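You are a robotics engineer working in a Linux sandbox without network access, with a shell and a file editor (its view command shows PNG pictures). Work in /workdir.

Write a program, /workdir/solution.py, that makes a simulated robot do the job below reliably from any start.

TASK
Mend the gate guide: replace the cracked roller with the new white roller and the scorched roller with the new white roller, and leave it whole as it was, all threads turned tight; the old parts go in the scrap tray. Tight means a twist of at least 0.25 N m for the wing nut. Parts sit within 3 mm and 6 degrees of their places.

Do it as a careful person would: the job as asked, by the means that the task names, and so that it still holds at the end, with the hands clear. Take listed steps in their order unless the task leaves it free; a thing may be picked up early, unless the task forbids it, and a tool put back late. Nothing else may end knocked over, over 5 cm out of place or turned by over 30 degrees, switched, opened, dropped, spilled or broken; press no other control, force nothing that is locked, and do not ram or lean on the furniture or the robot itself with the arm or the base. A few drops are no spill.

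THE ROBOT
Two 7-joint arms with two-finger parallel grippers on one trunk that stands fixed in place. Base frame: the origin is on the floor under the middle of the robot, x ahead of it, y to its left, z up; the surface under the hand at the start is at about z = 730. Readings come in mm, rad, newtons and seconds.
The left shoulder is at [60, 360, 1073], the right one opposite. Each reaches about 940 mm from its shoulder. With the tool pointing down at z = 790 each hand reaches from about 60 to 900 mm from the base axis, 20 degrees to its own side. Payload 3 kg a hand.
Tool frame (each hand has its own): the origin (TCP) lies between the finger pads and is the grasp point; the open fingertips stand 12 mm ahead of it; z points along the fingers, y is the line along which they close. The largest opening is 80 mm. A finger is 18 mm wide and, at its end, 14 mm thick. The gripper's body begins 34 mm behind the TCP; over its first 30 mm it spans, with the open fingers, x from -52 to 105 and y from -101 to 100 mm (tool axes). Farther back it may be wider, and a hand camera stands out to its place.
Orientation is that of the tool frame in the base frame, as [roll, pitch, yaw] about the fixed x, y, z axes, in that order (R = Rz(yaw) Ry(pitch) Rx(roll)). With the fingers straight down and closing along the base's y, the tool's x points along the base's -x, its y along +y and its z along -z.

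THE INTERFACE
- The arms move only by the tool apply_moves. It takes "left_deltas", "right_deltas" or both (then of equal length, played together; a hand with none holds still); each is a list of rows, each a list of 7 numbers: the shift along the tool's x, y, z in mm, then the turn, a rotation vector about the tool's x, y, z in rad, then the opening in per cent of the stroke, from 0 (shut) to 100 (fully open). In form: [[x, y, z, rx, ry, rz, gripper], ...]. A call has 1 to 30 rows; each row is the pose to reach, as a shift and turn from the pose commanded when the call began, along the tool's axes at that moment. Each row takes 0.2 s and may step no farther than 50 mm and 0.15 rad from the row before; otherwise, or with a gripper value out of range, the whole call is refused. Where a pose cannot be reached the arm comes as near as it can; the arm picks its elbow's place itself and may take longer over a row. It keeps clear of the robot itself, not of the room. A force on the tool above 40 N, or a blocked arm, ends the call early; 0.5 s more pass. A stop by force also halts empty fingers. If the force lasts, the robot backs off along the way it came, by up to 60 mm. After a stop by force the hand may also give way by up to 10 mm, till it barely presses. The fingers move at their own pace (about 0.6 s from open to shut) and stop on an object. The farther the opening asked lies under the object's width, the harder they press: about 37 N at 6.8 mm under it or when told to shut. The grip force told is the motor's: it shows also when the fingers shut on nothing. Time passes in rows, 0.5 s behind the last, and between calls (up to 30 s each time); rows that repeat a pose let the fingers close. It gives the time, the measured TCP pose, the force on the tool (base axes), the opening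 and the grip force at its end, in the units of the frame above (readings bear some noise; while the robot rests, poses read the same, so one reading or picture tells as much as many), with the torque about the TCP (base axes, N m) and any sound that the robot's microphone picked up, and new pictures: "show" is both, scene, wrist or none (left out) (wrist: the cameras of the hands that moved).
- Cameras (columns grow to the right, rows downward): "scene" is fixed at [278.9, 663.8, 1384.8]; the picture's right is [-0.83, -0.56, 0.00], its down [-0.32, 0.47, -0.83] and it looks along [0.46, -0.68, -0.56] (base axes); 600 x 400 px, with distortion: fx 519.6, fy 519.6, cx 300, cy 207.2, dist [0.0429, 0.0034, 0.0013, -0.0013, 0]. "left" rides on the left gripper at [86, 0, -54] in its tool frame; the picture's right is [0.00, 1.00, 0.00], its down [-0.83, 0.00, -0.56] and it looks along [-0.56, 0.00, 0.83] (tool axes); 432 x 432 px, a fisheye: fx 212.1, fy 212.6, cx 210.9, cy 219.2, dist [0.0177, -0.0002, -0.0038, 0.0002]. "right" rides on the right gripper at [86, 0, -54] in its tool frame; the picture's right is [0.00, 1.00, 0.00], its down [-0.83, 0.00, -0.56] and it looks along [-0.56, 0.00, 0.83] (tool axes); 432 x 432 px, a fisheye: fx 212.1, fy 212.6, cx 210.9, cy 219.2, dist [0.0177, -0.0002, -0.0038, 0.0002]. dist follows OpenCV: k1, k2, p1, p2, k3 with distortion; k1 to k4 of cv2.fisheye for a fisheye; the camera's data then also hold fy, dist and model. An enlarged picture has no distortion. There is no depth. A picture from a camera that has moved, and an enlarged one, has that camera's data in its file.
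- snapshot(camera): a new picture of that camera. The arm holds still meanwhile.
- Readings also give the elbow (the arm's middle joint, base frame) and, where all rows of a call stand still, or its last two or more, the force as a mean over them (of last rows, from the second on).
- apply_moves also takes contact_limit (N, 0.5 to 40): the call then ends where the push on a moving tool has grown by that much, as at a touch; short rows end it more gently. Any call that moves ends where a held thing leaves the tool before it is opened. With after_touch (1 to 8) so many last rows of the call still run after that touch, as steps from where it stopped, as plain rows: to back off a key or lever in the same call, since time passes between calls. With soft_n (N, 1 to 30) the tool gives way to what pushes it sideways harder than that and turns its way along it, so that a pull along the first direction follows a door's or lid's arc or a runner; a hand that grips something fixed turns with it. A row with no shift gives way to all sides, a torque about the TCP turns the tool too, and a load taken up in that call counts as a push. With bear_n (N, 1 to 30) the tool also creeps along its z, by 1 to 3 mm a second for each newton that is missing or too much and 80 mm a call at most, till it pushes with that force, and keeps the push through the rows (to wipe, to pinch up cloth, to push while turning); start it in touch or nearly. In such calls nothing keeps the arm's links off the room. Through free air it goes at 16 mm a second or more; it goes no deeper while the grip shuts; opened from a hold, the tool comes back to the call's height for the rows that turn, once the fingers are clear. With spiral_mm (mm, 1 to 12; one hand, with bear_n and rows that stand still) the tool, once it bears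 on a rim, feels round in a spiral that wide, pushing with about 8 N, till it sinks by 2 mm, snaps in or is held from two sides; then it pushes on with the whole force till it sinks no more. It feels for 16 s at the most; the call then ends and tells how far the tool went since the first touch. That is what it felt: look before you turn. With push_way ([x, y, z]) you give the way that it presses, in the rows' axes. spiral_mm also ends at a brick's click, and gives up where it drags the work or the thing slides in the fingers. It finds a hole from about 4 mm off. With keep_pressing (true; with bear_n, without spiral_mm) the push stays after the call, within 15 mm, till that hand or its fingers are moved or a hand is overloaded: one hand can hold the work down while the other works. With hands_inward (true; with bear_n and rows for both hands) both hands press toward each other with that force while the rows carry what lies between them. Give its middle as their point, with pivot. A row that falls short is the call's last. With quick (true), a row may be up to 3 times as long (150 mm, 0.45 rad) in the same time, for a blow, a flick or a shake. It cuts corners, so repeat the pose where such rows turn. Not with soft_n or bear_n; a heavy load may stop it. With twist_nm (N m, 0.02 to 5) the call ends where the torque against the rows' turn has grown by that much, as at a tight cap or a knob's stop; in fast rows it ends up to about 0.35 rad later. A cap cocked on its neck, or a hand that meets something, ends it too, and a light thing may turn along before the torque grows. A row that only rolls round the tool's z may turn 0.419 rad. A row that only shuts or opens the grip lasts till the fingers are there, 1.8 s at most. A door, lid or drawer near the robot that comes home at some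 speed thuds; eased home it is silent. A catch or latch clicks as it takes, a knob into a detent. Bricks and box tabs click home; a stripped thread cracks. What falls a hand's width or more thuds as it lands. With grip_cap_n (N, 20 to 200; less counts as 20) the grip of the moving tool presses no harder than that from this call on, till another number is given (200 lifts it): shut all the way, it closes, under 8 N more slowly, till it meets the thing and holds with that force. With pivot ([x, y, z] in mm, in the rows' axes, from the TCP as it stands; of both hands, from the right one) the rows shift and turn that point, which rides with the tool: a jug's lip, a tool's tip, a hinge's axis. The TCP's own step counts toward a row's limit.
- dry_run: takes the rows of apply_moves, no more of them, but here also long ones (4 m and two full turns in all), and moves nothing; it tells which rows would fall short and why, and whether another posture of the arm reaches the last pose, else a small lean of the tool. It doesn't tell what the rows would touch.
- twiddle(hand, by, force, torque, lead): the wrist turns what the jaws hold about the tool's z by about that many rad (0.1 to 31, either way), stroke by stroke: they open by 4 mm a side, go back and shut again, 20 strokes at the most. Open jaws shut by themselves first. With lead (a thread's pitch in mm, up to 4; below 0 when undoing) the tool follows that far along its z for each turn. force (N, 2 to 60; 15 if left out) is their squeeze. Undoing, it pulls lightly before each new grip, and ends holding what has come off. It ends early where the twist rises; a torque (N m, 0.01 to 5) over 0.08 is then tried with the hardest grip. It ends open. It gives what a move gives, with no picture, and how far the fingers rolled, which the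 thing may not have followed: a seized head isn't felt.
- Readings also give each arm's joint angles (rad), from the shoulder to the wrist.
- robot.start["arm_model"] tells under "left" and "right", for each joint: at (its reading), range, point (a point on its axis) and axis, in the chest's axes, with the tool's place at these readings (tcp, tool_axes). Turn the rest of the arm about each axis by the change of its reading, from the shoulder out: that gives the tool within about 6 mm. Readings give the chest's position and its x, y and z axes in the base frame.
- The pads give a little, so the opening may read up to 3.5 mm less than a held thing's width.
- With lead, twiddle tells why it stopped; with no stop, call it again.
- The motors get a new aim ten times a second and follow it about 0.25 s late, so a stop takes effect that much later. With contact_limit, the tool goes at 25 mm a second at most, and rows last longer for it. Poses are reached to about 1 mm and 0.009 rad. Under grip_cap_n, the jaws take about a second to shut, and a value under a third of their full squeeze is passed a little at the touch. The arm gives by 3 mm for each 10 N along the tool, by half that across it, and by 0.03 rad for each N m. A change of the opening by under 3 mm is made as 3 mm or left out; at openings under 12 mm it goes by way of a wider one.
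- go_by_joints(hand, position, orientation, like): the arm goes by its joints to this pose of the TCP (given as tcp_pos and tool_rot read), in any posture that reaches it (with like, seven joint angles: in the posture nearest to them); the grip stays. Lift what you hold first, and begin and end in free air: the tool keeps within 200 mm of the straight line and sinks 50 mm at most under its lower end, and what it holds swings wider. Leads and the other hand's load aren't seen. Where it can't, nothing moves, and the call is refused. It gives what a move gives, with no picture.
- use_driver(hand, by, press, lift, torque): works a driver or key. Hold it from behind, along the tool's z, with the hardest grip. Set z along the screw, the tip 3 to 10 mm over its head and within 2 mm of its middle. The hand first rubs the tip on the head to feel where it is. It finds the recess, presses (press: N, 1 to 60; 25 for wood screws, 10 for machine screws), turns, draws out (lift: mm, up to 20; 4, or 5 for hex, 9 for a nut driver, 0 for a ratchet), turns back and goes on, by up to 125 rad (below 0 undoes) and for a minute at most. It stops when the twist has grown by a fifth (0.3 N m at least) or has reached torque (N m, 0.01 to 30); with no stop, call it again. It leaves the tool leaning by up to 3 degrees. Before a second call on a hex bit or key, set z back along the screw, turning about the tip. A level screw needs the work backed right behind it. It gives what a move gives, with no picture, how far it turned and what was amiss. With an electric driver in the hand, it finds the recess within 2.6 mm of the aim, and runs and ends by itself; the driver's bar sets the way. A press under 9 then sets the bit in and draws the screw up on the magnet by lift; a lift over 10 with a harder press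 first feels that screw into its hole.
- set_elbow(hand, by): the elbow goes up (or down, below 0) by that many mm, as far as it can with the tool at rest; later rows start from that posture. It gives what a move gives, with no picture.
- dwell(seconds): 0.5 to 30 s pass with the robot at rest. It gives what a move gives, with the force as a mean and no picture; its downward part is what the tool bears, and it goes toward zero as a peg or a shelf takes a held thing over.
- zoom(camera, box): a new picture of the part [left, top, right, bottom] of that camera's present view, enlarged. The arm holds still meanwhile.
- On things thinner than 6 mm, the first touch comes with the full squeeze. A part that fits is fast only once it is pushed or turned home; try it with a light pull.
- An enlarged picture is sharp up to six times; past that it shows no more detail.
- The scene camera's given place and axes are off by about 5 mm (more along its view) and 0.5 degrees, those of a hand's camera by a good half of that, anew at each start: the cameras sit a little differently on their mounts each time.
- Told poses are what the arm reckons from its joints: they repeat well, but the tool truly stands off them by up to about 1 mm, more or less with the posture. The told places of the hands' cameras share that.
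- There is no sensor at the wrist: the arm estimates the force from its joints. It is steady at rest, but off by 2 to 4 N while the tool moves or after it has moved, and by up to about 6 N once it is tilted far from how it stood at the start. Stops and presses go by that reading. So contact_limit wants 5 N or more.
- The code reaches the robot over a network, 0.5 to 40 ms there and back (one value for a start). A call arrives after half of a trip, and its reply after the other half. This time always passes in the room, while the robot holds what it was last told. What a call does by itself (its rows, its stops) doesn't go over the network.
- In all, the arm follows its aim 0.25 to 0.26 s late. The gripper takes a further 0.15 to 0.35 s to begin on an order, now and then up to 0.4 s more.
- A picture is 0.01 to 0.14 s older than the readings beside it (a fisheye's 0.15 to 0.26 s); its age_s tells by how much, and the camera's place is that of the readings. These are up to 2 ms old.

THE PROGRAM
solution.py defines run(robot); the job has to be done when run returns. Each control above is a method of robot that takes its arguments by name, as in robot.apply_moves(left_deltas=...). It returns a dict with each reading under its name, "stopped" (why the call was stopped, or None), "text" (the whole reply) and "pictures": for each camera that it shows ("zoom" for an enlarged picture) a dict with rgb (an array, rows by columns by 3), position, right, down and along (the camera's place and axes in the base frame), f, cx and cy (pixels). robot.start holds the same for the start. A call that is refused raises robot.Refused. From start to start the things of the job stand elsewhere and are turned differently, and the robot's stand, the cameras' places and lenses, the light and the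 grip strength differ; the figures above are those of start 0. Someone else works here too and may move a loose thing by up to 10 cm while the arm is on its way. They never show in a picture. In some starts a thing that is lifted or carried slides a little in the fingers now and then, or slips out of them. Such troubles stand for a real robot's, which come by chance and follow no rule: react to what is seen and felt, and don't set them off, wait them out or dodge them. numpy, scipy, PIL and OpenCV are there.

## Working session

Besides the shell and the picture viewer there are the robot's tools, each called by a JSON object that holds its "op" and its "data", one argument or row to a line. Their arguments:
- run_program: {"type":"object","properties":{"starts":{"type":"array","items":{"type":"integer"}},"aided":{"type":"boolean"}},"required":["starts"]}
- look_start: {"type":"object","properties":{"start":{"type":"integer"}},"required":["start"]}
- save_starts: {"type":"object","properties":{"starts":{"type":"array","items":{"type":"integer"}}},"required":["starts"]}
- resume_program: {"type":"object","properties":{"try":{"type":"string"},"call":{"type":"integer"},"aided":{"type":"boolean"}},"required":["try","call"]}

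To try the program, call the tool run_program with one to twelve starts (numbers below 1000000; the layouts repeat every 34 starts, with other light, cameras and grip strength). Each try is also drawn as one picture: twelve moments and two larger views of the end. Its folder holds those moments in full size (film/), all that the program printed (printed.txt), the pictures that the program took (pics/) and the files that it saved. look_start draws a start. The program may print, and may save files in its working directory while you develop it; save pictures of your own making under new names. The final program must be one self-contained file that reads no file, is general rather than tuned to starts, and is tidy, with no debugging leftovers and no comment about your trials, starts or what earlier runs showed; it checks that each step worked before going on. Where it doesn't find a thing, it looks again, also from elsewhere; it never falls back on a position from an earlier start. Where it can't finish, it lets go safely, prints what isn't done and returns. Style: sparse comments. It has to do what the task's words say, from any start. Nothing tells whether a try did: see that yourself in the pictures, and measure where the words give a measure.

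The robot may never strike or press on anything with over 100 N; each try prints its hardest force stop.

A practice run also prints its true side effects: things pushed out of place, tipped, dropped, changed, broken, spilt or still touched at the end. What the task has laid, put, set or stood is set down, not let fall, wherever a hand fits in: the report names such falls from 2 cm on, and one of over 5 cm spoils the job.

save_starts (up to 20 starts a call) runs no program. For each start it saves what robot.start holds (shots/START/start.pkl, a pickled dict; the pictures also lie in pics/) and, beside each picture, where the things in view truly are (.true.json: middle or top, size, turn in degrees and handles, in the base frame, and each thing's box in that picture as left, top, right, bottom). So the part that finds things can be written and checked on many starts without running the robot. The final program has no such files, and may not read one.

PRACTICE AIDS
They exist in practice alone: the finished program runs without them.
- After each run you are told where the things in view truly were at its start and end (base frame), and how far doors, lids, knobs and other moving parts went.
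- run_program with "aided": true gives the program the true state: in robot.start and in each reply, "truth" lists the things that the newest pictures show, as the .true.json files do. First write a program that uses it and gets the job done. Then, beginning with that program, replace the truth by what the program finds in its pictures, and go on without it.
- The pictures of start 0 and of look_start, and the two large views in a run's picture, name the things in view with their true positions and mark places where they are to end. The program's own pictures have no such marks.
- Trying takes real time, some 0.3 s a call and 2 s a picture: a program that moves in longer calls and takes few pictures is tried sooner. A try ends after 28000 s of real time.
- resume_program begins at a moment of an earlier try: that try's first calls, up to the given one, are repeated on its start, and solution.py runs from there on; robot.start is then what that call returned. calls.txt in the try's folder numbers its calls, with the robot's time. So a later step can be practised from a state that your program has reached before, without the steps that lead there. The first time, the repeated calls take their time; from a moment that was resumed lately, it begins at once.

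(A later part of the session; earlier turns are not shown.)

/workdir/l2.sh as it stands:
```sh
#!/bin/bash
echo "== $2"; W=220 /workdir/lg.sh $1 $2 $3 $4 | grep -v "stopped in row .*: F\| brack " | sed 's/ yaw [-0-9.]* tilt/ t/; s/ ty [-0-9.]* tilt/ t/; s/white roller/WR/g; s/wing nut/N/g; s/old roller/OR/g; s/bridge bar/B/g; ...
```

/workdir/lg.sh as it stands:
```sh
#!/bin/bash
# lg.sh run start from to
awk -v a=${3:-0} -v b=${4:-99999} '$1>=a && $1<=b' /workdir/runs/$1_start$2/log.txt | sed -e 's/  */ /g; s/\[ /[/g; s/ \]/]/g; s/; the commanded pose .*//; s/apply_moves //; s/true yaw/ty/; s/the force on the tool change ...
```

```bash
cd /workdir; python3 dev/summ.py 028 | cut -c1-640; ./l2.sh 028 21 215 335 | cut -c1-180
```

```text
0 |0 fl0.0 fl0.8 |1 u p 77:DROP-wing_nut 85:HUNT-nut st ex t0 p |2 u p |3 p |4 p p |5 p 266:slid[0,0,8][0,-1,0] 275:MOVE-bracket p 288:HUNT-cpu st ex t0 303:slid[3,0,7][-1,-1,0] |6 p pickFalse 329:HUNT-bar st ex t0 p |7 p T0.02:0.5,0.72 |8 p T0.01:0.58,0.59 |9 |10 loa0.59
1 |0 fl0.9 fl0.2 |1 u p |2 u p 144:DROP-wing_nut 152:HUNT-nut st ex t119 R 182:HUNT-nut st ex t119 R 212:HUNT-nut st ex t0 |3 p |4 p 269:MOVE-scrap_tray p |5 p 303:DROP-old_roller 311:HUNT-roller st ex t0 p 334:HUNT-tray st ex t0 p |6 p |7 p T0.02:0.56,0.77 |8 p T0.01:0.63,0.62 |9 |10 win0.57 loa-0.06
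3 |0 fl0.0 fl0.0 |1 u p |2 u p |3 p |4 p p |5 p p p 283:HUNT-roller st ex t0 p 304:!the_held_thing_left_the_tool; p |6 p |7 p T-0.10:0.56,0.65 |8 p 439:DROP-wing_nut 447:HUNT-nut st ex t0 p T-0.11:0.61,0.66 |9 |10 win0.59 loa0.56 old0.59
7 |0 fl1.0 fl0.0 |1 u p |2 u p 144:DROP-wing_nut 152:HUNT-nut st ex t0 |3 p |4 p 195:DROP-old_roller 204:HUNT-roller st ex t0 p p |5 p 270:DROP-old_roller p p 313:DROP-white_roller 322:HUNT-roller ex t0 p |6 p |7 p T0.04:0.65,0.77 |8 R p T-0.01:0.44,0.76 |9 |10 
11 |0 fl0.6 fl0.5 |1 u p |2 u p 145:DROP-wing_nut 153:HUNT-nut st ex t0 |3 p |4 p 196:DROP-old_roller 205:HUNT-roller st ex t0 p p |5 p p 297:slid[-4,0,4][0,-13,0] 301:!right_hand_out_of_reach,_appr 302:!right_hand_out_of_reach,_appr 302:short81.5 308:!right_hand_out_of_reach,_appr 308:short79.1 314:!right_hand_out_of_reach,_appr 314:short71.9 320:!right_hand_out_of_reach,_appr 320:short74.6 323:slid[-2,0,1][0,6,0] p |6 p |7 388:MOVE-scrap_tray p T-0.02:0.52,0.55 |8 p T-0.09:0.36,0.6 |9 532:HUNT-tray st ex t0 |10 
12 |0 fl0.0 fl1.0 |1 u p 78:DROP-wing_nut 86:HUNT-nut st ex ex ex t0 p |2 129:MOVE-scrap_tray u p |3 p |4 p 230:HUNT-tray st ex t0 257:HUNT-roller st ex t0 p 277:DROP-white_roller 286:HUNT-roller ex st ex t98 R 314:slid[-3,-1,9][0,18,0] p |5 p p p |6 p |7 p T0.05:0.61,0.77 |8 p T-0.01:0.59,0.54 |9 |10 loa0.59
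17 |0 fl0.5 fl0.9 |1 u p |2 u p |3 p 166:DROP-bridge_bar 174:HUNT-bar st ex t0 |4 p p |5 p p 277:MOVE-bracket 277:MOVE-scrap_tray p 288:DROP-white_roller 293:HUNT-cpu st ex t0 309:HUNT-roller ex st ex t91 325:SHOVE-white_roller |6 loa0.52
21 |0 fl0.1 fl1.0 |1 20:MOVE-scrap_tray u p 77:DROP-wing_nut 85:HUNT-nut st ex t0 p |2 u p |3 p 194:DROP-bridge_bar 202:HUNT-bar st ex t0 |4 p 223:DROP-old_roller 228:HUNT-tray st ex t0 244:HUNT-roller st ex t98 R 269:short41.5 274:short41.0 279:short52.5 284:short41.1 289:short40.8 294:short40.7 299:short40.8 304:short41.1 309:short40.9 312:slid[2,0,-10][0,18,0] 314:short45.6 319:short46.2 324:short45.7 327:short62.0 |5 win0.58 loa0.05
29 |0 fl0.7 fl0.4 |1 u p |2 u p |3 155:MOVE-scrap_tray p |4 p 189:HUNT-tray st ex t0 218:HUNT-roller st ex t0 p |5 p p 283:DROP-white_roller 292:HUNT-roller ex t0 p |6 p |7 p 360:short2.1 F0.31:0.1,0.03 T0.31:0.95,1.16 |8 p T0.26:0.74,0.89 |9 |10 
33 |0 fl1.0 fl0.0 |1 u p |2 u p 144:DROP-wing_nut 152:HUNT-nut st ex t100 R 176:short13.7 181:short13.1 186:short12.9 192:HUNT-nut st ex t0 |3 p |4 p 252:DROP-old_roller 261:HUNT-roller st ex t0 p p |5 p 327:DROP-old_roller 336:HUNT-roller st ex t98 R 364:HUNT-roller st ex t0 p pickFalse 389:HUNT-roller st ex t0 p p 444:!the_held_thing_left_the_tool; p 464:slid[0,0,6][0,-1,0] |6 p |7 p T-0.16:0.37,0.65 |8 p T-0.04:0.57,0.8 |9 |10 loa-0.02
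== 21
218 sight v50 left 0.82 OR [780.2 139.7 795.1] t 0.4 | ERR [0.2 -0.3 1.1] t 0
218 pick - left OR 39.5 [780.2 139.9 818.6] [-0.4 0. -21.5] s666 cost 1.7 to scrap tray 0
221 lower short -0.4 off [0. 0.5 -0.4] w 62.1 s666 None
223 DROP - old_roller [731.7 382.9 895.] on bracket [-299.3 -4.2 151.8]
228 sight v51 left False 0.35 scrap tray [739.9 342.8 756.] t 0.0 | ERR [-43.1 12.8 0.] t 0
228 HUNT scrap tray cpu 68
232 station v53 [739.9 342.8 742.]
238 examine v56 [778.2 319.7 757.] [[783.0, 330.0, 756.0], 0]
238 HUNTED v56 0.84 cpu 73 scrap tray [784.3 329.4 756.2] t 0.0 | ERR [1.3 -0.6 0.2] t 0 on bracket [-237.3 38.1 13.]
240 sight v57 left 0.85 scrap tray [784.6 331.8 757.] t 0.0 | ERR [1.6 1.8 1.] t 0
244 sight v59 left False 0.11 OR [784. 373.4 770.] t 0.0 | ERR [-34. -10.6 1.] t 98
244 HUNT OR cpu 73
248 station v61 [784. 373.4 742.]
254 examine v64 [801.8 382.7 772.] [[818.0, 384.0, 769.0], 98]
254 HUNTED v64 0.75 cpu 77 OR [817.9 384. 770.4] t 98.0 | ERR [-0.1 0. 1.4] t 98 on bracket [-285. 80.9 27.2]
256 sight v65 left 0.86 scrap tray [783. 332. 757.] t 0.1 | ERR [-0. 2. 1.] t 0
260 sight v67 left 0.67 OR [818. 384.2 770.] t 98.0 | ERR [-0. 0.2 1.] t 98
260 pick rough left OR 57.6 [817.4 384.2 770.8] [0. -0. -89.3] s677 cost 43.7 to board 63
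263 lower short -0.2 off [0. 0.5 -0.2] w 80.1 s677 None
267 load v68 False 0.09 w 54.6 slid [0. -0. -0.] [0. 0. 0.] OR [581.2 -2. 841.4] t 62.9 | ERR [1.2 3. -0.6] t 55
269 lower short 41.5 off [1.1 0.7 41.5] w 54.7 s565 OR
272 load v69 False 0.10 w 54.6 slid [0. -0. -0.] [0. 0. 0.] OR [581.1 -42.4 839.9] t 63.0 | ERR [2.1 2.6 -1.1] t 55
274 lower short 41.0 off [-0.7 0.5 41.] w 54.7 s594 OR
277 load v70 False 0.14 w 54.6 slid [0. -0. -0.] [0. 0. 0.] OR [606.1 -143.6 841.3] t 63.0 | ERR [2.1 2.4 -0.7] t 55
279 lower short 52.5 off [1. 1.1 52.5] w 54.6 s671 OR
282 load v71 False 0.06 w 54.6 slid [0. -0. -0.] [0. 0. 0.] OR [613.3 -243.1 840.9] t 62.9 | ERR [3.3 -0.1 -1.1] t 55
284 lower short 41.1 off [-1.4 -1.5 41.1] w 54.7 s671 OR
287 load v72 False 0.05 w 54.6 slid [0. -0. -0.] [0. 0. 0.] OR [592. -294.5 840.8] t 63.0 | ERR [3. -1.5 -1.2] t 56
289 lower short 40.8 off [1.3 0.5 40.8] w 54.7 s676 OR
292 load v73 False 0.07 w 54.6 slid [0. -0. -0.] [0. 0. 0.] OR [611.2 -314.4 840.9] t 63.0 | ERR [3.2 -1.4 -1.1] t 55
294 lower short 40.7 off [0.1 0.2 40.7] w 54.7 s703 OR
297 load v74 False 0.05 w 54.6 slid [0. -0. -0.] [0. 0. 0.] OR [590.6 -295.6 840.2] t 63.0 | ERR [2.6 -1.6 -0.8] t 55
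299 lower short 40.8 off [-0.2 -0.1 40.8] w 54.7 s676 OR
302 load v75 False 0.09 w 54.6 slid [0. -0. -0.] [0. 0. 0.] OR [613.6 -215.7 840.9] t 63.0 | ERR [2.6 1.3 -1.1] t 55
304 lower short 41.1 off [-0.1 0.7 41.1] w 54.7 s671 OR
307 load v76 False 0.08 w 54.6 slid [0. -0. -0.] [0. 0. 0.] OR [632. -215.4 840.1] t 63.0 | ERR [3. 0.6 -0.9] t 55
309 lower short 40.9 off [-0.4 -0.2 40.9] w 54.7 s683 OR
312 load v77 0.41 w 54.6 slid [2. 0.1 -10.4] [-0.1 18.2 0.] OR [607.2 -268.6 848.9] t 62.8 | ERR [-0.8 3.4 7.9] t 56
314 lower short 45.6 off [-0.9 0.2 45.6] w 54.7 s686 OR
317 load v78 False 0.37 w 54.6 slid [0. -0. -0.] [-0. 0. -0.] OR [634.6 -200.1 840.] t 65.7 | ERR [-2.4 2.9 8.] t 59
319 lower short 46.2 off [-0. 0.5 46.2] w 54.7 s668 OR
322 load v79 0.38 w 54.6 slid [0. -0. 0.5] [-0.2 -0.7 0.1] OR [613.5 -247.5 839.5] t 65.6 | ERR [-1.5 3.5 7.5] t 59
324 lower short 45.7 off [-1.2 0.2 45.7] w 54.7 s676 OR
327 lower short 62.0 off [0.4 -0.1 62.] w 54.7 s680 OR
332 END cpu 88
```

```bash
cd /workdir && ls && wc -l src/*.py && cat src/f_job.py
```

```text
__pycache__
build.sh
dev
l2.sh
last.sh
lg.sh
mont.py
old
pics
runs
shots
solution.py
src
start0
truth.py
view
vis.py
  166 src/a_geom.py
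  171 src/b_shapes.py
  206 src/c_vision.py
  178 src/d_hand.py
  477 src/e_scene.py
  309 src/f_job.py
 1507 total


# ---------------------------------------------------------------- the job

FORK, FORK_CLEAR, FORK_LAG = 25.0, 60.0, 0.77
TIGHT = 0.55
RELAY = np.array([600, 0, BOARD_TOP])
RETRY_SHIFTS = (0.0, 0.0, 1.6, -1.6)


class Job(Lookout):
    def let_go(self, hand):
        part, hand.load = hand.load, None
        part.pose, part.fallen = hand.pose @ hand.load_pose, False
        self.withdraw(hand, max(hand.width, part.width) + FINGER_ROOM)

    def withdraw(self, hand, opening):
        hand.grip(opening)
        hand.move(hand.aim.raised(HEADROOM), step=20, settle=True)

    def pick(self, hand, part, hold):
        hand.opening = hold.width + FINGER_ROOM
        self.travel(hand, hold.tool.raised(HEADROOM))
        short = hand.lower(hold.tool, 8)
        if 0.9 < short < 3:
            hand.move(hold.tool.raised(short + 1), step=5)
        if short < 3:
            hand.grip(0)
        if short >= 3 or not (7 if hold.doubt else hold.width - 5) < hand.width < hold.width + 5:
            self.withdraw(hand, hold.width + FINGER_ROOM)
            return False
        rise = hand.floor + STUD_TOP + 10 - (part.pose @ part.holes)[:, 2].min() if self.on_posts(part) else 8
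        hand.load, hand.load_pose = part, hand.pose.inv() @ part.pose
        if hand.move(hand.aim.raised(rise), step=4, contact_limit=12):
            return True
        hand.lower(hold.tool, 0)
        self.let_go(hand)
        return False

    def put(self, hand, place):
        """Sets the load down at the place, or on the board if it won't go there. Gives the place that took it."""
        part, misses = hand.load, 0

        def aim():
            cost, tool = self.placing(hand, part, hand.load_pose.inv(), hand.width, place, self.obstacles(part))
            return tool if np.isfinite(cost) else None

        for attempt in range(16):
            on_posts = place.support is self.bracket
            entry = STUD_TOP - place.local.p[2] if on_posts else 0
            hover, tool = entry + 22 if on_posts else HEADROOM, aim()
            if tool is None or misses > (3 if on_posts else 0) or attempt == 9:
                places = self.parking(part, hand.aim.p)
                place, misses = places[attempt % len(places)], 0
                continue
            aside = self.bracket.pose.R[:, 1] * np.sign(self.bracket.pose.R[:, 1] @ (hand.shoulder - tool.p))
            if not self.travel(hand, tool.raised(hover).shifted(100 * aside * (on_posts and part is self.bar))):
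                continue
            if place.support is not self.board and not self.find(hand, place.support):
                continue
            self.travel(hand, tool.raised(hover))
            if not self.sight_load(hand) and on_posts:
                misses += 2
            exact = aim()
            if exact is None or norm(exact.p - tool.p) > 12 or norm(rotvec(exact.R.T @ tool.R)) > 0.1:
                continue
            exact = exact.raised(0.5) @ Pose([RETRY_SHIFTS[misses % 4], 0, 0])
            short = hand.lower(exact, entry + 4, 13 if entry > 20 else 7)
            if on_posts and isinstance(part, Nut) and short > 3:
                short = hand.feel_for_hole(exact)
            if short < (3 if on_posts else 5 if attempt < 4 else 25):
                self.let_go(hand)
                return place
            misses += 1
            hand.move(exact.raised(hover), step=10)
        raise Trouble(f"the {part.name} could not be set down")

    def carry(self, part, plan):
        """One try at a plan; False if something was in the way. Afterwards the part has been seen again."""
        hand = plan.hand
        try:
            unhindered = self.pick(hand, part, plan.hold) and self.put(hand, plan.place) is plan.place
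        except Slipped as slip:
            print(slip)
            unhindered, part.fallen, hand.load, fell_from = True, True, None, (hand.pose @ hand.load_pose).p
            if norm((fell_from - part.pose.p)[:2]) > 10:
                part.pose = Pose(at_height(fell_from, hand.floor), rot(z=(hand.pose @ hand.load_pose).yaw))
            self.withdraw(hand, plan.hold.width + FINGER_ROOM)
        self.find(hand, part)
        return unhindered

    def shove(self, part, shake):
        options = [(cost + shake * self.dice.random(), *way) for cost, *way in self.shoves(part) if np.isfinite(cost)]
        if not options:
            raise Stuck(f"no hand can get at the {part.name} where it lies")
        _, hand, start, along = min(options, key=first)
        hand.opening = 0
        self.travel(hand, start.raised(HEADROOM))
        if hand.lower(start, 8) < 3:
            hand.move(start.shifted(SHOVE * along), step=5, contact_limit=8)
            part.pose = part.pose.shifted(((hand.pose.p - start.p) @ along - 7) * along)
            hand.move(hand.aim.shifted(-8 * along), step=5)
        self.withdraw(hand, 0)
        hand.grip(STROKE)
        self.find(hand, part)

    def bring(self, part, places, arrived):
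        """Moves the part until it is seen to have arrived, by way of the board where one hold can't do it."""
        failures = 0
        for attempt in range(18):
            if arrived():
                return
            if self.threaded(part) or failures and self.on_stud(part):
                self.unscrew(part)
            plan = None if part.toppled else self.plan(part, places(), self.hands, failures)
            failures += not plan and not part.toppled and norm(part.middle[:2] - RELAY[:2]) < 120
            plan = plan or self.plan(part, self.parking(part, RELAY), self.hands, failures)
            if plan is None:
                self.shove(part, attempt)
                continue
            plan.hand.opening = STROKE
            self.travel(plan.hand, plan.hold.tool.raised(HEADROOM))
            if not self.find(plan.hand, part) or self.threaded(part):
                continue
            plan = self.plan(part, [plan.place], [plan.hand], failures)
            if plan is None:
                failures += 1
            elif not self.carry(part, plan):
                failures += 1
                ends = np.array([plan.hold.tool.p, plan.place.support.pose @ plan.place.local.p])
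                for other in self.parts:
                    if other is not part and not self.on_posts(other) and other.gap_to(ends).min() < 180:
                        self.visit(other)
        raise Trouble(f"the {part.name} could not be brought to its place")

    def lay_aside(self, part):
        """A part that has fallen out of reach may stay there until more of the guide is apart."""
        try:
            self.bring(part, lambda: self.parking(part, part.middle),
                       lambda: self.stands_level(part) and self.bracket.gap_to(part.middle) > 10)
        except Stuck:
            if self.on_posts(part):
                raise

    def may_stay(self, part):
        """A part that came to its place by a fall is taken up and set down properly, where a hand gets at it."""
        return not (part.fallen and self.plan(part, self.parking(part, RELAY), self.hands))

    def scrap(self, part):
        self.bring(part, lambda: self.tray_places(part), lambda: self.in_tray(part) and self.may_stay(part))

    def mount(self, part, above=0.0):
        self.bring(part, lambda: [Place(self.bracket, part.seat.raised(above))],
                   lambda: self.seated(part, above) and self.may_stay(part))

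    # The fingers stand round a wing nut's hub like a fork and push its wings, half a turn at a time.

    def fork(self, hand, nut):
        bearing = hand.bearing(nut.pose.p)
        upright = Pose(nut.pose.p + 18 * UP, tool_axes(bearing + wrap(nut.pose.yaw - bearing, PI)))
        tool, lean = hand.lean_into_reach(upright, upright.p, EASY_STRETCH)
        return tool.raised(max(-2, 35 * lean - 2 - self.rise_of(nut)))

    def rise_of(self, nut):
        return float(np.clip(self.off_seat(nut).p[2], 0, THREAD_LENGTH))

    def on_stud(self, part):
        return isinstance(part, Nut) and self.on_posts(part) and part.pose.tilt < 0.12

    def threaded(self, part):
        return self.on_stud(part) and self.rise_of(part) < THREAD_LENGTH - 3

    def engage(self, hand, nut):
        hand.opening = FORK_CLEAR
        self.travel(hand, self.fork(hand, nut).raised(46))
        if not self.find(hand, nut) or not self.on_stud(nut):
            return False
        tool, hand.opening = self.fork(hand, nut), FORK + 12
        hand.move(tool.raised(32))
        if hand.lower(tool, 8) > 3:
            hand.move(tool.raised(46))
            return False
        hand.grip(FORK)
        return True

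    def swing_back(self, hand, by):
        hand.opening = FORK_CLEAR
        way = hand.roll(by)
        hand.play([(hand.aim, FORK_CLEAR)] + way + [(way[-1][0], FORK)])

    def disengage(self, hand, nut, back):
        hand.grip(FORK + 16)
        hand.play(hand.roll(back))
        nut.pose = Pose(at_height(nut.pose.p, hand.aim.p[2] - 16), rot(z=hand.attitude(hand.aim)[2]))
        hand.opening = FORK_CLEAR
        hand.move(hand.aim.raised(46), step=20, settle=True)

    def unscrew(self, nut):
        hand = self.nearest_hand(nut.middle)
        if not self.engage(hand, nut):
            return
        left = THREAD_LENGTH - self.rise_of(nut)
        care = {} if self.threaded(nut) else {"twist_nm": 0.35}
        strokes = [PI / 2 - hand.heading(hand.aim)] + [PI] * (int(np.ceil(2 * left / THREAD_PITCH)) + 2) + [PI / 2 + FORK_LAG]
        for index, by in enumerate(strokes):
            climb = float(np.clip(left, 0, THREAD_PITCH / 2)) if index else 0.0
            if index:
                self.swing_back(hand, -PI)
            if not hand.play(hand.roll(by, climb, 0.11 if care else 0.41 if index > 1 else 0.18), **care) and care:
                break
            left -= climb
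        self.disengage(hand, nut, -FORK_LAG)

    def pull_tight(self, hand, slack):
        """Turns on in small steps, reading the twist at rest. True once it is surely tight."""
        twists = []
        for _ in range(12):
            hand.play(hand.roll(-0.03))
            twists.append(hand.twist - slack)
            if len(twists) > 1 and min(twists[-2:]) > TIGHT - 0.15 and np.mean(twists[-2:]) > TIGHT:
                return True
            if len(twists) > 4 and np.mean(twists[-3:]) < 0.2:
                break
        return False

    def run_down(self, hand, nut):
        left, slack = self.rise_of(nut), [hand.twist]
        for _ in range(int(2 * left / THREAD_PITCH) + 8):
            before = hand.heading(hand.aim)
            by = max(before + PI / 2, 0.01)
            sink = float(np.clip(left, 0, by * THREAD_PITCH / (2 * PI)))
            free = hand.play(hand.roll(-by, -sink, 0.41 if left > 2.6 else 0.11), twist_nm=0.6 if left > 2.6 else 0.45)
            left -= (before - hand.heading(hand.aim)) * THREAD_PITCH / (2 * PI)
            if free:
                slack.append(hand.twist)
                self.swing_back(hand, PI)
            elif self.pull_tight(hand, np.median(slack)):
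                return True
        return False

    def screw_on(self, nut):
        for attempt in range(7):
            if attempt in (2, 4):
                self.lay_aside(nut)
            if not self.seated(nut, self.rise_of(nut)):
                self.mount(nut, THREAD_LENGTH)
            hand = self.nearest_hand(nut.middle)
            if self.engage(hand, nut):
                tight = self.run_down(hand, nut)
                self.disengage(hand, nut, FORK_LAG)
                if self.find(hand, nut) and tight and self.seated(nut):
                    return
        raise Trouble("a wing nut does not come tight")

    def replace(self, index):
        old = self.old[index]
        new = min((roller for roller in self.new if roller.seat is None),
                  key=lambda roller: -old.seat.p[0] * (self.bracket.pose.inv() @ roller.pose.p)[0])
        self.scrap(old)
        for part in (*self.nuts, self.bar):
            self.lay_aside(part)
        new.seat = old.seat
        self.mount(new)

    def check_tray(self):
        for old in self.old:
            self.visit(old)
            self.scrap(old)

    def steps(self):
        return [("find the parts", self.survey),
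                ("take off the first wing nut", lambda: self.lay_aside(self.nuts[0])),
                ("take off the second wing nut", lambda: self.lay_aside(self.nuts[1])),
                ("take off the bar", lambda: self.lay_aside(self.bar)),
                ("replace the cracked roller", lambda: self.replace(0)),
                ("replace the scorched roller", lambda: self.replace(1)),
                ("put the bar back", lambda: self.mount(self.bar)),
                ("screw the first wing nut tight", lambda: self.screw_on(self.nuts[0])),
                ("screw the second wing nut tight", lambda: self.screw_on(self.nuts[1])),
                ("check the scrap tray", self.check_tray)]

    def stand_clear(self, hand):
        if hand.load:
            try:
                self.put(hand, self.parking(hand.load, hand.aim.p)[0])
            except Slipped:
                hand.load = None
            except Trouble:
                hand.lower(Pose(at_height(hand.aim.p, hand.floor + 13), hand.aim.R), 0)
                self.let_go(hand)
        hand.grip(max(hand.opening, FORK_CLEAR))
        self.travel(hand, hand.home, alone=False)


def run(robot):
    job = Job(robot)
    steps = job.steps()
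    try:
        while steps:
            steps[0][1]()
            steps.pop(0)
        print("The gate guide is mended and the old rollers are in the scrap tray.")
    except (Trouble, robot.Refused) as trouble:
        print(f"Stopped: {trouble}. Not done: {', '.join(name for name, _ in steps)}.")
    for hand in sorted(job.hands, key=lambda hand: hand.load is None):
        try:
            job.stand_clear(hand)
        except (Trouble, robot.Refused) as trouble:
            print(f"The {hand.name} hand is not clear: {trouble}.")
```

```bash
cd /workdir && cat src/e_scene.py
```

```text
# ---------------------------------------------------------------- where things are, and how the hands get to them

Place = namedtuple("Place", "support local")
Plan = namedtuple("Plan", "cost hand hold place")
FINGER_ROOM, HEADROOM, SHOVE = 22.0, 62.0, 60.0


def clearance(frame, boxes, points):
    local = frame.inv() @ points
    local = local[(np.abs(local[:, :2]) < 135).all(1) & (local[:, 2] < boxes[:, 1, 2].max() + 30)]
    return np.maximum(boxes[:, None, 0] - local, local - boxes[:, None, 1]).max(-1).min(initial=30)


def effort(hand, tool, opening, obstacles):
    """How awkward a pose is for this hand; infinite if it can't be had."""
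    stretch, heading = hand.stretch(tool), hand.heading(tool)
    inward = -(rot(z=-hand.bearing(tool.p)) @ tool.R)[0, 2]
    if stretch > FULL_STRETCH or abs(heading + hand.side * PI / 4) > 2.6 or inward > 0.5:
        return np.inf
    room = clearance(tool, hand_boxes(opening), obstacles)
    if min(room, (tool @ BODY_CORNERS)[:, 2].min() - hand.floor) < (0 if hand.load else 2.5):
        return np.inf
    strain = max(0, (stretch - 675) / 25, (450 - stretch) / 50)
    return strain + 0.3 * abs(heading) + max(0, 14 - room) / 5 + 2.5 * np.arccos(min(1, -tool.R[2, 2]))


def standing(part, hold):
    """The part's pose on level ground, as upright as the hand that holds it so can bring it."""
    axis = np.cross(hold.R[:, 2], -UP)
    for angle in np.arange(0, PI, 0.05):
        R = rot(*axis * angle / max(norm(axis), 1e-9))
        pose = Pose(R=R).raised(2.5 - (part.shape.points @ R[2]).min() if angle else 0)
        if (pose @ hold @ BODY_CORNERS)[:, 2].min() > 3.5:
            break
    return pose


class Workspace:
    def __init__(self, robot):
        self.hands = [Hand(robot, "left"), Hand(robot, "right")]
        self.board = Board("board", Pose([730, 0, BOARD_TOP]))
        self.bracket = self.tray = self.bar = None
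        self.nuts, self.old, self.new, self.things = [], [], [], []
        self.dice = np.random.default_rng(0)

    @property
    def parts(self):
        return [thing for thing in self.things if isinstance(thing, Part)]

    def nearest_hand(self, p):
        return min(self.hands, key=lambda hand: norm(p - hand.shoulder))

    def ground(self, hand, points, things=(), margin=0.0):
        """Height of the table, the board or the given things under the points."""
        level = hand.floor - BOARD_THICK * (self.board.gap_to(points) > 0)
        return np.max([level] + [thing.surface(points) + margin for thing in things], 0)

    def supports(self, thing):
        return [self.bracket, self.tray] if isinstance(thing, Part) else []

    def stands_level(self, thing):
        ground = self.ground(self.nearest_hand(thing.middle), thing.pose.p, self.supports(thing))
        return thing.pose.tilt < 0.06 and abs(thing.pose.p[2] - ground) < 3.5

    def on_posts(self, part):
        holes = self.bracket.pose.inv() @ part.pose @ part.holes
        return any(np.hypot(abs(x) - POST_X[1], y) < 8 and z < STUD_TOP + 3 for x, y, z in holes)

    def off_seat(self, part):
        return (self.bracket.pose @ part.seat).inv() @ part.pose

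    def seated(self, part, above=0.0):
        holes = self.off_seat(part) @ part.holes
        return (norm(np.abs(holes[:, :2]) - np.abs(part.holes)[:, :2]).max() < 4
                and abs(holes[:, 2].mean() - above) < 3 and part.pose.tilt < 0.08)

    def in_tray(self, part):
        return self.tray.gap_to(part.middle) < -12 and part.middle[2] < BOARD_TOP + TRAY_FLOOR + 32

    def riders(self, thing):
        """The parts that go along with the thing when it is moved."""
        return [part for part in self.parts if all(part is not hand.load for hand in self.hands)
                and (thing is self.bracket and self.on_posts(part) or thing is self.tray and self.in_tray(part))]

    def others(self, thing):
        return [other for other in self.things if other not in (thing, *self.riders(thing))]

    def figure(self, thing):
        return sum((part.shape.blank().moved(thing.pose.inv() @ part.pose) for part in self.riders(thing)), thing.shape)

    def update(self, thing, pose):
        """Takes a new pose, with the thing's ends named as before."""
        if thing.period and pose.R[:, 0] @ thing.pose.R[:, 0] < 0:
            pose = pose @ Pose(R=rot(z=PI))
        for part in self.riders(thing):
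            part.pose = pose @ thing.pose.inv() @ part.pose
        thing.pose = pose

    def card(self, step):
        """Points on the card that leans behind the board."""
        return self.board.pose @ [(Board.half[0] + 22 + 0.7 * z, y, z) for y in range(-430, 431, step) for z in range(0, 261, step)]

    def obstacles(self, but=None):
        return np.vstack([self.card(20)] + [t.points[::2] for t in self.things if t is not but])

    def parking(self, part, near):
        """Free places on the board, the best first."""
        spots = self.board.pose @ grid(ORIGIN, np.subtract(Board.half, 40), 20)
        ranked = []
        for turn in (0, PI / 4, -PI / 4, PI / 2) if isinstance(part, Bar) else (0,):
            R = rot(z=part.pose.yaw + turn)
            marks = spots[:, None] + np.outer([-1, 0, 1], R[:, 0]) * (part.half[0] - 25)
            room = np.min([t.gap_to(marks).min(1) for t in self.others(part)], 0) - 25
            reach = np.min([norm((spots - hand.shoulder)[:, :2]) for hand in self.hands], 0)
            cost = norm((spots - near)[:, :2]) + 5 * np.maximum(0, 60 - room) + 3 * np.maximum(0, reach - 700) + 40 * abs(turn)
            free = (room > 20) & (self.board.gap_to(marks) < -39).all(1)
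            ranked += [(cost[k], Pose(spots[k], R)) for k in np.flatnonzero(free)]
        poses = []
        for _, pose in sorted(ranked, key=first):
            if len(poses) < 6 and all(norm(pose.p - other.p) > 45 for other in poses):
                poses.append(pose)
        if not poses:
            raise Trouble("there is no room on the board")
        return [Place(self.board, self.board.pose.inv() @ pose) for pose in poses]

    def tray_places(self, part):
        spots = [np.array([x, y, TRAY_FLOOR]) for x in (-41, 41, -50, 50, 0) for y in (0, -18, 18, -29, 29)]
        free = [p for p in spots if all(t.gap_to(self.tray.pose @ p) > 29 for t in self.parts if t is not part)]
        free.sort(key=lambda p: abs(p[1]) + 3 * abs(abs(p[0]) - 41))
        return [Place(self.tray, Pose(p)) for p in free[:6]]

    def lift_for(self, hand, part, tips):
        """How far fingertips that work at this part must rise to clear what lies beneath it."""
        beneath = self.supports(part) + [other for other in self.parts if other.middle[2] < part.middle[2] - 5]
        return (np.maximum(self.ground(hand, tips) + 1, self.ground(hand, tips, beneath, 3)) - tips[:, 2]).max()

    def picking(self, hand, part, holds, obstacles, shake):
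        """For each kind of hold the easiest way to take the part, as (effort, hold), the best first."""
        best, own = {}, part.points[::3]
        for hold in holds:
            tool, lean, opening = hold.tool, 0, min(hold.width + FINGER_ROOM, STROKE)
            if part.period and not hold.doubt:
                tool, lean = hand.lean_into_reach(tool, tool.p)
            lift = max(0, self.lift_for(hand, part, tool @ corners(hand_boxes(opening)[:2])))
            tool = tool.raised(lift)
            cost = effort(hand, tool, opening, obstacles) + 25 * lean + 0.2 * lift + hold.doubt + shake * self.dice.random()
            if lift < 12.5 and cost < best.get(hold.kind, (np.inf,))[0] and clearance(tool, hand_boxes(opening), own) > 0.5:
                tilt = standing(part, part.pose.inv() @ tool).tilt if hold.doubt else 0
                best[hold.kind] = cost + 15 * tilt, hold._replace(tool=tool)
        return sorted(best.values(), key=first)[:30]

    def placing(self, hand, part, hold, width, place, obstacles, askew=0.3):
        """The easiest way to bring the part, held so, to the place, as (effort, tool)."""
        target = Pose(at_height(place.support.pose.p, hand.floor), place.support.pose.R) @ place.local
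        posture = Pose() if place.support is self.bracket else standing(part, hold)
        heading = hand.attitude(target @ posture @ hold)[2]
        now, options = hand.attitude(hand.aim)[2] - heading, []
        for turn in [0] if isinstance(part, Bar) else [now, *(hand.bearing(target.p) - heading + turns(24))]:
            tool, lean = hand.lean_into_reach(target.turned(turn) @ posture @ hold, target.p)
            there = hand.load is part and turn == now and norm((tool.p - hand.aim.p)[:2]) < 25
            cost = effort(hand, tool, min(width + FINGER_ROOM, STROKE), obstacles) if lean < askew else np.inf
            options.append((cost + 25 * lean + 15 * posture.tilt - there, tool))
        return min(options, key=first)

    def plan(self, part, places, hands, shake=0.0):
        """The easiest hand and hold that take the part to one of the places; `shake` varies the choice."""
        best, obstacles = Plan(np.inf, None, None, None), self.obstacles(part)
        for hand in hands:
            idle = 0.8 * (norm(hand.aim.p - hand.home.p) < 10)
            picks = self.picking(hand, part, part.proper_holds(), obstacles, shake)
            if not picks and all(place.support is self.board for place in places):
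                picks = self.picking(hand, part, part.rough_holds(), obstacles, shake)
            for cost, hold in picks:
                for rank, place in enumerate(places):
                    if idle + cost + 0.25 * rank < best.cost:
                        held = part.pose.inv() @ hold.tool
                        rest = self.placing(hand, part, held, hold.width, place, obstacles, 0.035 * (1 + shake))[0]
                        best = min(best, Plan(idle + cost + 0.25 * rank + rest, hand, hold, place), key=first)
        return best if best.hand else None

    def shoves(self, part):
        """Ways to push the part toward open ground with shut fingers, as (effort, hand, start, direction)."""
        others, own, obstacles, boxes = self.others(part), part.points, self.obstacles(part), hand_boxes(0)
        for way in min(others, key=lambda t: t.gap_to(part.middle)).pose.yaw + turns(16):
            along = rot(z=way)[:, 0]
            path = part.middle + np.outer(np.linspace(0, 3 * SHOVE, 13), along)
            room = np.min([t.gap_to(path) for t in others] + [40 - self.board.gap_to(path)], 0)
            if room[:5].min() < min(room[0], part.radius) - 2:
                continue
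            for hand, heading, pitch in product(self.hands, way + turns(8), (0, 0.2, 0.4, -0.3, -0.55, -0.8)):
                track = [Pose(part.middle + ahead * along, tool_axes(heading, pitch)) for ahead in range(-120, 60, 6)]
                lift = max(self.lift_for(hand, part, tool @ corners(boxes[:2])) for tool in track[16:24:2])
                track = [tool.raised(lift + 1) for tool in track]
                touch = next((k for k, tool in enumerate(track) if clearance(tool, boxes, own) < 4), 0)
                if touch and any(clearance(tool, boxes[:2], own) < -2 for tool in track[touch:touch + 3]):
                    cost = max(effort(hand, tool, 0, obstacles) for tool in track[touch - 1:touch + round(SHOVE / 6):2])
                    yield cost - 0.3 * np.minimum(room, 60).mean(), hand, track[touch - 1], along

    def travel(self, hand, goal, alone=True):
        """Up, across and down to the goal, over all that stands on the board, with the other hand out of the way."""
        for other in self.hands:
            if alone and other is not hand and norm(other.aim.p - other.home.p) > 10:
                self.travel(other, other.home, alone=False)
        if norm((goal.p - hand.aim.p)[:2]) < 12 and norm(rotvec(hand.aim.R.T @ goal.R)) < 0.15:
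            return hand.move(goal, settle=True)
        hand.unwind()
        start, obstacles, part = hand.aim, self.obstacles(hand.load), hand.load
        bodies = [(Pose(), hand_boxes(max(hand.width, hand.opening)))]
        if part:
            bodies.append((hand.load_pose, np.array([[(-part.half[0], -part.half[1], 0), (*part.half, part.height)]])))
        extremes = np.vstack([frame @ corners(boxes) for frame, boxes in bodies])
        for z in np.arange(min(start.p[2], goal.p[2]), max(start.p[2], goal.p[2], BOARD_TOP + 260) + 10, 10):
            a, b = (Pose(at_height(end.p, max(z, end.p[2])), end.R) for end in (start, goal))
            if all((pose @ extremes)[:, 2].min() > BOARD_TOP + Roller.height + 6
                   and all(clearance(pose @ frame, boxes, obstacles) > 14 for frame, boxes in bodies)
                   for pose, _ in hand.line(a, b, 10)):
                break
        a, b = (hand.lean_into_reach(end, end.p, FULL_STRETCH + 4)[0] for end in (a, b))
        return hand.move(a, b, goal, step=32 if part else 42, settle=True)


# ---------------------------------------------------------------- finding things

class Lookout(Workspace):
    def focus(self, views, thing):
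        """Tells the views what may hide the thing from them."""
        for view in views:
            hand = view.hand
            view.cover = fingers(view.opening).blank().moved(view.tool)
            for other in self.others(thing):
                if other is not self.tray:
                    view.cover += other.shape.blank().moved(view.tool @ hand.load_pose if other is hand.load else other.pose)

    def viewpoint(self, hand, target, height, heading=0.0):
        """A pose over the target, or as near to that as the arm gets, with the camera turned to it."""
        bearing = hand.bearing(target)
        for back in range(10, 700, 10):
            p = at_height(target - back * rot(z=bearing)[:, 0], BOARD_TOP + height)
            tool = Pose(p, tool_axes(bearing, min(0.7, np.arctan2(back - 10, height))) @ rot(z=-heading))
            if hand.stretch(tool) < EASY_STRETCH - 15:
                break
        return tool

    def views_round(self, hand, target, radius, height, headings):
        views = []
        for heading in headings:
            self.travel(hand, self.viewpoint(hand, target, height, heading * hand.side))
            views.append(hand.look(target, radius) if radius else hand.look())
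            views[-1].mask_hand()
        return views

    def overview(self, x, y, z):
        views = []
        for hand in self.hands:
            self.travel(hand, Pose([x, y * hand.side, z], tool_axes(0, 0.3)), alone=False)
            views.append(hand.look())
            views[-1].mask_hand()
        return views

    def find_coloured(self, views, kind, name, probes, darkest=-np.inf):
        """Seeks one more thing of a kind on the board, where the probe points show its colour."""
        spots = self.board.pose @ grid(ORIGIN, np.subtract(Board.half, 15), 5)
        tints = np.array([view.tints(spots[:, None] + probes) for view in views])
        share = (shows(kind.colour, tints) & (tints.min(-1) > darkest)).mean(2).max(0)
        free = np.all([share > 0.3] + [thing.gap_to(spots) > 22 for thing in self.things], 0)
        if free.any():
            postures = [Pose().turned(self.board.pose.yaw - a) for a in turns(36 if kind.period else 1, PI)]
            poses = search(views, kind.shape, postures, spots[free], 5, keep=4)
            score, pose = max((best_fit([view], kind.shape, poses, [6, 6, 0, 0, 0, 0.1 * kind.period], 4) for view in views), key=first)
            if score > 0.3:
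                self.things.append(kind(name, pose))

    def take_stock(self, views):
        poses = search(views, BOARD, [Pose().turned(a) for a in around(0.36, 0.025)], grid(self.board.pose.p, (200, 330), 10), 10)
        self.board.pose = best_fit(views, BOARD, poses, [10, 10, 0, 0, 0, 0.03], 8)[1]
        self.things = []
        for view in views:
            view.hand.board_colour = np.nanmedian(view.colours(self.board.pose @ grid(ORIGIN, np.subtract(Board.half, 10), 8)), 0)
        self.find_coloured(views, Bracket, "bracket", grid(BASE_TOP * UP, 36, 12))
        self.find_coloured(views, Tray, "scrap tray", grid(TRAY_FLOOR * UP, 36, 12))
        for _ in POST_X:
            self.find_coloured(views, Roller, "white roller", grid(35 * UP, 10, 10), darkest=0.25)
        if len(self.things) < 4:
            return False
        self.bracket, self.tray, *self.new = self.things
        self.bar = Bar("bridge bar", None, Pose(BAR_SEAT * UP))
        self.nuts = [Nut("wing nut", None, Pose([x, 0, NUT_SEAT])) for x in POST_X]
        self.old = [OldRoller("old roller", None, Pose([x, 0, ROLLER_SEAT])) for x in POST_X]
        for part in (self.bar, *self.nuts, *self.old):
            part.pose = self.bracket.pose @ part.seat
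            self.things.append(part)
        return True

    def calibrate(self, hand):
        """Measures the guide and the camera's seat on this hand."""
        views = self.views_round(hand, self.bracket.middle, 130, 175, (-1.2, 0, 1.2))
        own = hand.find_own_fingers()
        guide = sum((part.shape.blank().moved(part.seat) for part in self.nuts + self.old), BRACKET + BAR.moved(self.bar.seat))
        poses = search(views, guide, [self.bracket.pose.turned(a) for a in around(0.22, 0.03)], grid(ORIGIN, 27, 3), 3)
        rough, seat, fits = best_fit(views, guide, poses, [3, 3, 1, 0, 0, 0.03], 3)[1], hand.mount, []
        for lean in np.linspace(-0.024, 0.012, 7):
            hand.mount = Pose(R=rot(y=lean)) @ seat
            poses = search(views, guide, [rough.turned(a) for a in around(0.05, 0.01)], grid(ORIGIN, 3, 1, 4), 1, keep=1)
            fits.append(fit_mount(views, own, guide, poses[0]))
        score, hand.mount, pose = max(fits, key=first)
        if score < 0.55:
            return False
        # The camera's height on the hand is less certain than the height of the board.
        hand.floor = np.clip(pose.p[2], BOARD_TOP, BOARD_TOP + 1)
        hand.mount = hand.mount.raised(pose.p[2] - hand.floor)
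        self.update(self.bracket, Pose(at_height(pose.p, hand.floor), pose.R))
        # The cracked roller is the paler one.
        self.focus(views, None)
        skin = np.vstack([ring(20.3, z).points for z in range(10, 50, 10)])
        self.old.sort(key=lambda old: -np.nanmedian([view.colours(old.pose @ skin)[:, 1] for view in views]))
        return True

    def survey(self):
        for station in ((590, 190, 1060), (520, 300, 1120), (660, 170, 1020), (620, 330, 1000)):
            if self.take_stock(self.overview(*station)):
                hands = sorted(self.hands, key=lambda hand: -norm(self.nuts[0].middle - hand.shoulder))
                if all(self.calibrate(hand) for hand in hands):
                    return
            for hand in self.hands:
                self.travel(hand, hand.home, alone=False)
        raise Trouble("the guide, the tray and two white rollers were not all found")

    def turn_aside(self, hand):
        inward = -np.copysign(1.3, hand.heading(hand.aim) + hand.side * PI / 4)
        for way in map(hand.roll, (inward, -inward, inward / 2, -inward / 2)):
            if all(np.isfinite(effort(hand, pose.raised(-6), STROKE, self.obstacles())) for pose, _ in way):
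                return hand.play(way)
        return False

    def sight(self, hand, thing):
        """Looks closely where the thing should be, at a part from two sides. True if it is there."""
        loose, shape, step = thing in self.parts, self.figure(thing), thing.grain
        views = [hand.look(thing.points, 12)]
        if loose and self.turn_aside(hand):
            views.append(hand.look(thing.points, 12))
        self.focus(views, thing)
        start, spots, spread = thing.pose, grid(ORIGIN, 4, step, 12), [2, 2, 2, 0.05, 0.05, 0.06]
        if not loose or self.stands_level(thing):
            start = Pose(at_height(thing.pose.p, self.ground(hand, thing.pose.p, self.supports(thing))), rot(z=thing.pose.yaw))
            spots, spread = grid(ORIGIN, 8 * step, step), [2, 2, 1 if views[1:] else 0.1, 0.003, 0.003, 0.02 * thing.period]
        spins = around(PI / 2, 0.17) if isinstance(thing, Nut) else around(2 * thing.period, 1) * step / thing.half[0]
        poses = search(views, shape, [start @ Pose(R=rot(z=a)) for a in spins], spots, step)
        score, pose = best_fit(views, shape, poses, spread, min(step, 1.6))
        if score >= thing.least_score:
            self.update(thing, pose)
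        return score >= thing.least_score

    def sight_load(self, hand):
        """Measures how the part sits in the fingers. False if that can't be made out."""
        part, held = hand.load, hand.load_pose
        view = hand.look(hand.pose @ held @ part.shape.points, 10)
        view.cover = fingers(view.opening).blank().moved(view.tool)
        spins = around(0.65 if isinstance(part, Nut) else 0, 0.15)
        postures = [view.tool @ Pose(R=rot(y=a)) @ held @ Pose(R=rot(z=b)) for a in around(0.5, 0.08) for b in spins]
        slides = grid(ORIGIN, 16, 2)[:, [0, 2, 1]] @ view.tool.R.T
        fits = []
        for pose in [view.tool @ held] + search([view], part.shape, postures, slides, 2):
            local, play = view.tool.inv() @ pose, 1.5 if fits else 0.2
            x = fit_edges([(view, part.shape, lambda x: hand.mount.inv() @ nudged(Pose(), x) @ local)],
                          [play, 1, 1.5, 0.02, 0.05, 0.1 if isinstance(part, Nut) else 0.01], 1.6)
            local = nudged(Pose(), x) @ local
            fits.append((view.score(part.shape, view.tool @ local) + (0 if fits else 0.04), local))
        score, local = max(fits, key=first)
        if score > 0.4:
            hand.load_pose = local
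        return score > 0.4

    def post_spots(self):
        post = np.vstack([np.outer(np.arange(ROLLER_SEAT, STUD_TOP, 2), UP), grid((STUD_TOP - 3) * UP, 6, 3, 3)])
        return self.bracket.pose @ np.vstack([post + (x, 0, 0) for x in POST_X])

    def suspects(self, views, thing, centre):
        """Spots that look as if the thing might be there, the likeliest first."""
        others, hand = self.others(thing), views[0].hand
        flat = grid(at_height(centre, 0), 300, 6)
        flat = flat[(self.board.pose.inv() @ flat)[:, 0] < Board.half[0] + 15]
        levels = [flat + np.outer(self.ground(hand, flat, under), UP) for under in (self.supports(thing), others)]
        spots = np.vstack([*levels, self.post_spots()]) + min(thing.height / 2, 25) * UP
        known = np.vstack([t.points for t in others + [self.board]] + [self.card(7)]
                          + [t.pose @ grid(t.height * UP, t.half, 5) for t in others if t is self.bar])
        odd = np.mean([view.oddness(spots, thing.colour, known) for view in views], 0)
        odd /= 1 + (norm((spots - centre)[:, :2]) / 300) ** 2
        while odd.max() > 0.07:
            near = norm((spots - spots[odd.argmax()])[:, :2]) < 1.6 * thing.radius
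            yield np.average(spots[near], 0, odd[near] > 0.6 * odd.max())
            odd[near] = 0

    def candidates(self, views, thing, tilts, centre, reach):
        """Likely poses of the thing: at rest on the ground or on other things, or threaded on a post."""
        others, low = self.others(thing), np.subtract(centre, reach + 120)[:2]
        field = grid(centre, reach + 120, 2).reshape(reach + 121, -1, 3)
        floors = np.dstack([self.ground(views[0].hand, field, under) for under in (self.supports(thing), others)])
        hull_points = thing.shape.points[::len(thing.shape.points) // 90]

        def settle(posture, spots):
            points = posture @ hull_points
            i, j = np.round((spots[:, None, :2] + points[:, :2] - low) / 2).astype(int).T
            below, above = (floors[j, i] - points[:, 2, None, None]).max(0).T
            return np.vstack([np.column_stack([spots[:, :2], below]), np.column_stack([spots[:, :2], above])[above > below]])

        shape, postures = self.figure(thing), thing.postures(tilts)
        poses = search(views, shape, postures, grid(centre, reach, 4), 4, 80, settle)
        posts = self.post_spots()
        posts = posts[norm((posts - centre)[:, :2]) < thing.radius + reach]
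        for hole in thing.holes if len(posts) else []:
            poses += search(views, shape, [Pose(R=p.R) @ Pose(-hole) for p in postures if p.tilt < 1.1], posts, 3, 20)
        return search(views, shape, poses, grid(ORIGIN, 4, 2, 4), 2, 10)

    def plausible(self, views, thing, pose):
        middle = pose @ (thing.height / 2 * UP)
        if any(type(t) is type(thing) and norm(middle - t.middle) < 0.7 * t.height for t in self.things if t is not thing):
            return False
        inside = middle + 0.7 * (pose @ thing.shape.points - middle)
        return thing not in self.parts or max(shows(thing.colour, view.tints(inside)).mean() for view in views) > 0.4

    def examine(self, thing, spot):
        """Looks at the spot from three sides for the thing, however it may lie. True if it is there."""
        reach, height = 4 * round(0.15 * thing.radius + 2), 170 if self.bracket.gap_to(spot) < 90 else 135
        views = self.views_round(self.nearest_hand(spot), spot, thing.radius + reach, height, (1.3, 0, -1.3))
        freedoms = [(0.04, [3, 3, 2, 0, 0, 0.1])] + [(0, [3, 3, 2, 0.1, 0.1, 0.1])] * (thing in self.parts)
        shape, best, enough = self.figure(thing), (0, None), thing.least_score + 0.12
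        for tilts, reach in ((thing.rests, reach), (thing.leans, 12)):
            for view in views:
                view.cover = Shape()
            poses = self.candidates(views, thing, tilts, spot, reach)
            self.focus(views, thing)
            for pose, (bonus, spread) in product(poses, freedoms):
                for step in (3, 1.6):
                    score, pose = best_fit(views, shape, [pose], spread, step)
                if score + bonus > best[0] and self.plausible(views, thing, pose):
                    best = score + bonus, pose
            if not 0.22 < best[0] < enough + 0.1:
                break
            spot = best[1] @ (thing.height / 2 * UP)
        if best[0] >= enough:
            self.update(thing, best[1])
        return best[0] >= enough

    def hunt(self, thing):
        """Seeks a thing that is not where it was: near there, then all over the board and round it, twice."""
        last = at_height(thing.middle, BOARD_TOP)
        seats = [self.bracket.pose @ part.seat @ (part.height / 2 * UP)
                 for part in (self.bar, *self.nuts, *self.old) if part.shape is thing.shape]
        seats += [(a + b) / 2 for a, b in zip(seats, seats[1:2])]
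        if any(norm((spot - last)[:2]) < 35 and self.examine(thing, spot) for spot in seats):
            return
        for x, headings in ((-100, (-0.8, 0.8)), (80, (-1.6, 0, 1.6))):
            beat, tried = [self.board.pose @ (x, y, 0) for y in (-420, -140, 140, 420)], []
            for centre in [last] + sorted(beat, key=lambda p: norm(p - last)):
                views = self.views_round(self.nearest_hand(centre), centre, None, 215, headings)
                for spot in (*islice(self.suspects(views, thing, centre), 3), *seats):
                    if all(norm(spot - other) > 20 for other in tried) and self.examine(thing, spot):
                        return
                    tried.append(spot)
        raise Trouble(f"the {thing.name} is nowhere to be seen")

    def find(self, hand, thing):
        """True if the thing is where it was thought to be; if not, it is sought and the hands have moved."""
        if not all(self.find(hand, support) for support in self.supports(thing) if thing in self.riders(support)):
            self.visit(thing)
        elif self.sight(hand, thing):
            return True
        else:
            self.hunt(thing)
        return False

    def visit(self, thing):
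        hand = self.nearest_hand(thing.middle)
        self.travel(hand, self.viewpoint(hand, thing.middle, 170))
        self.find(hand, thing)
```

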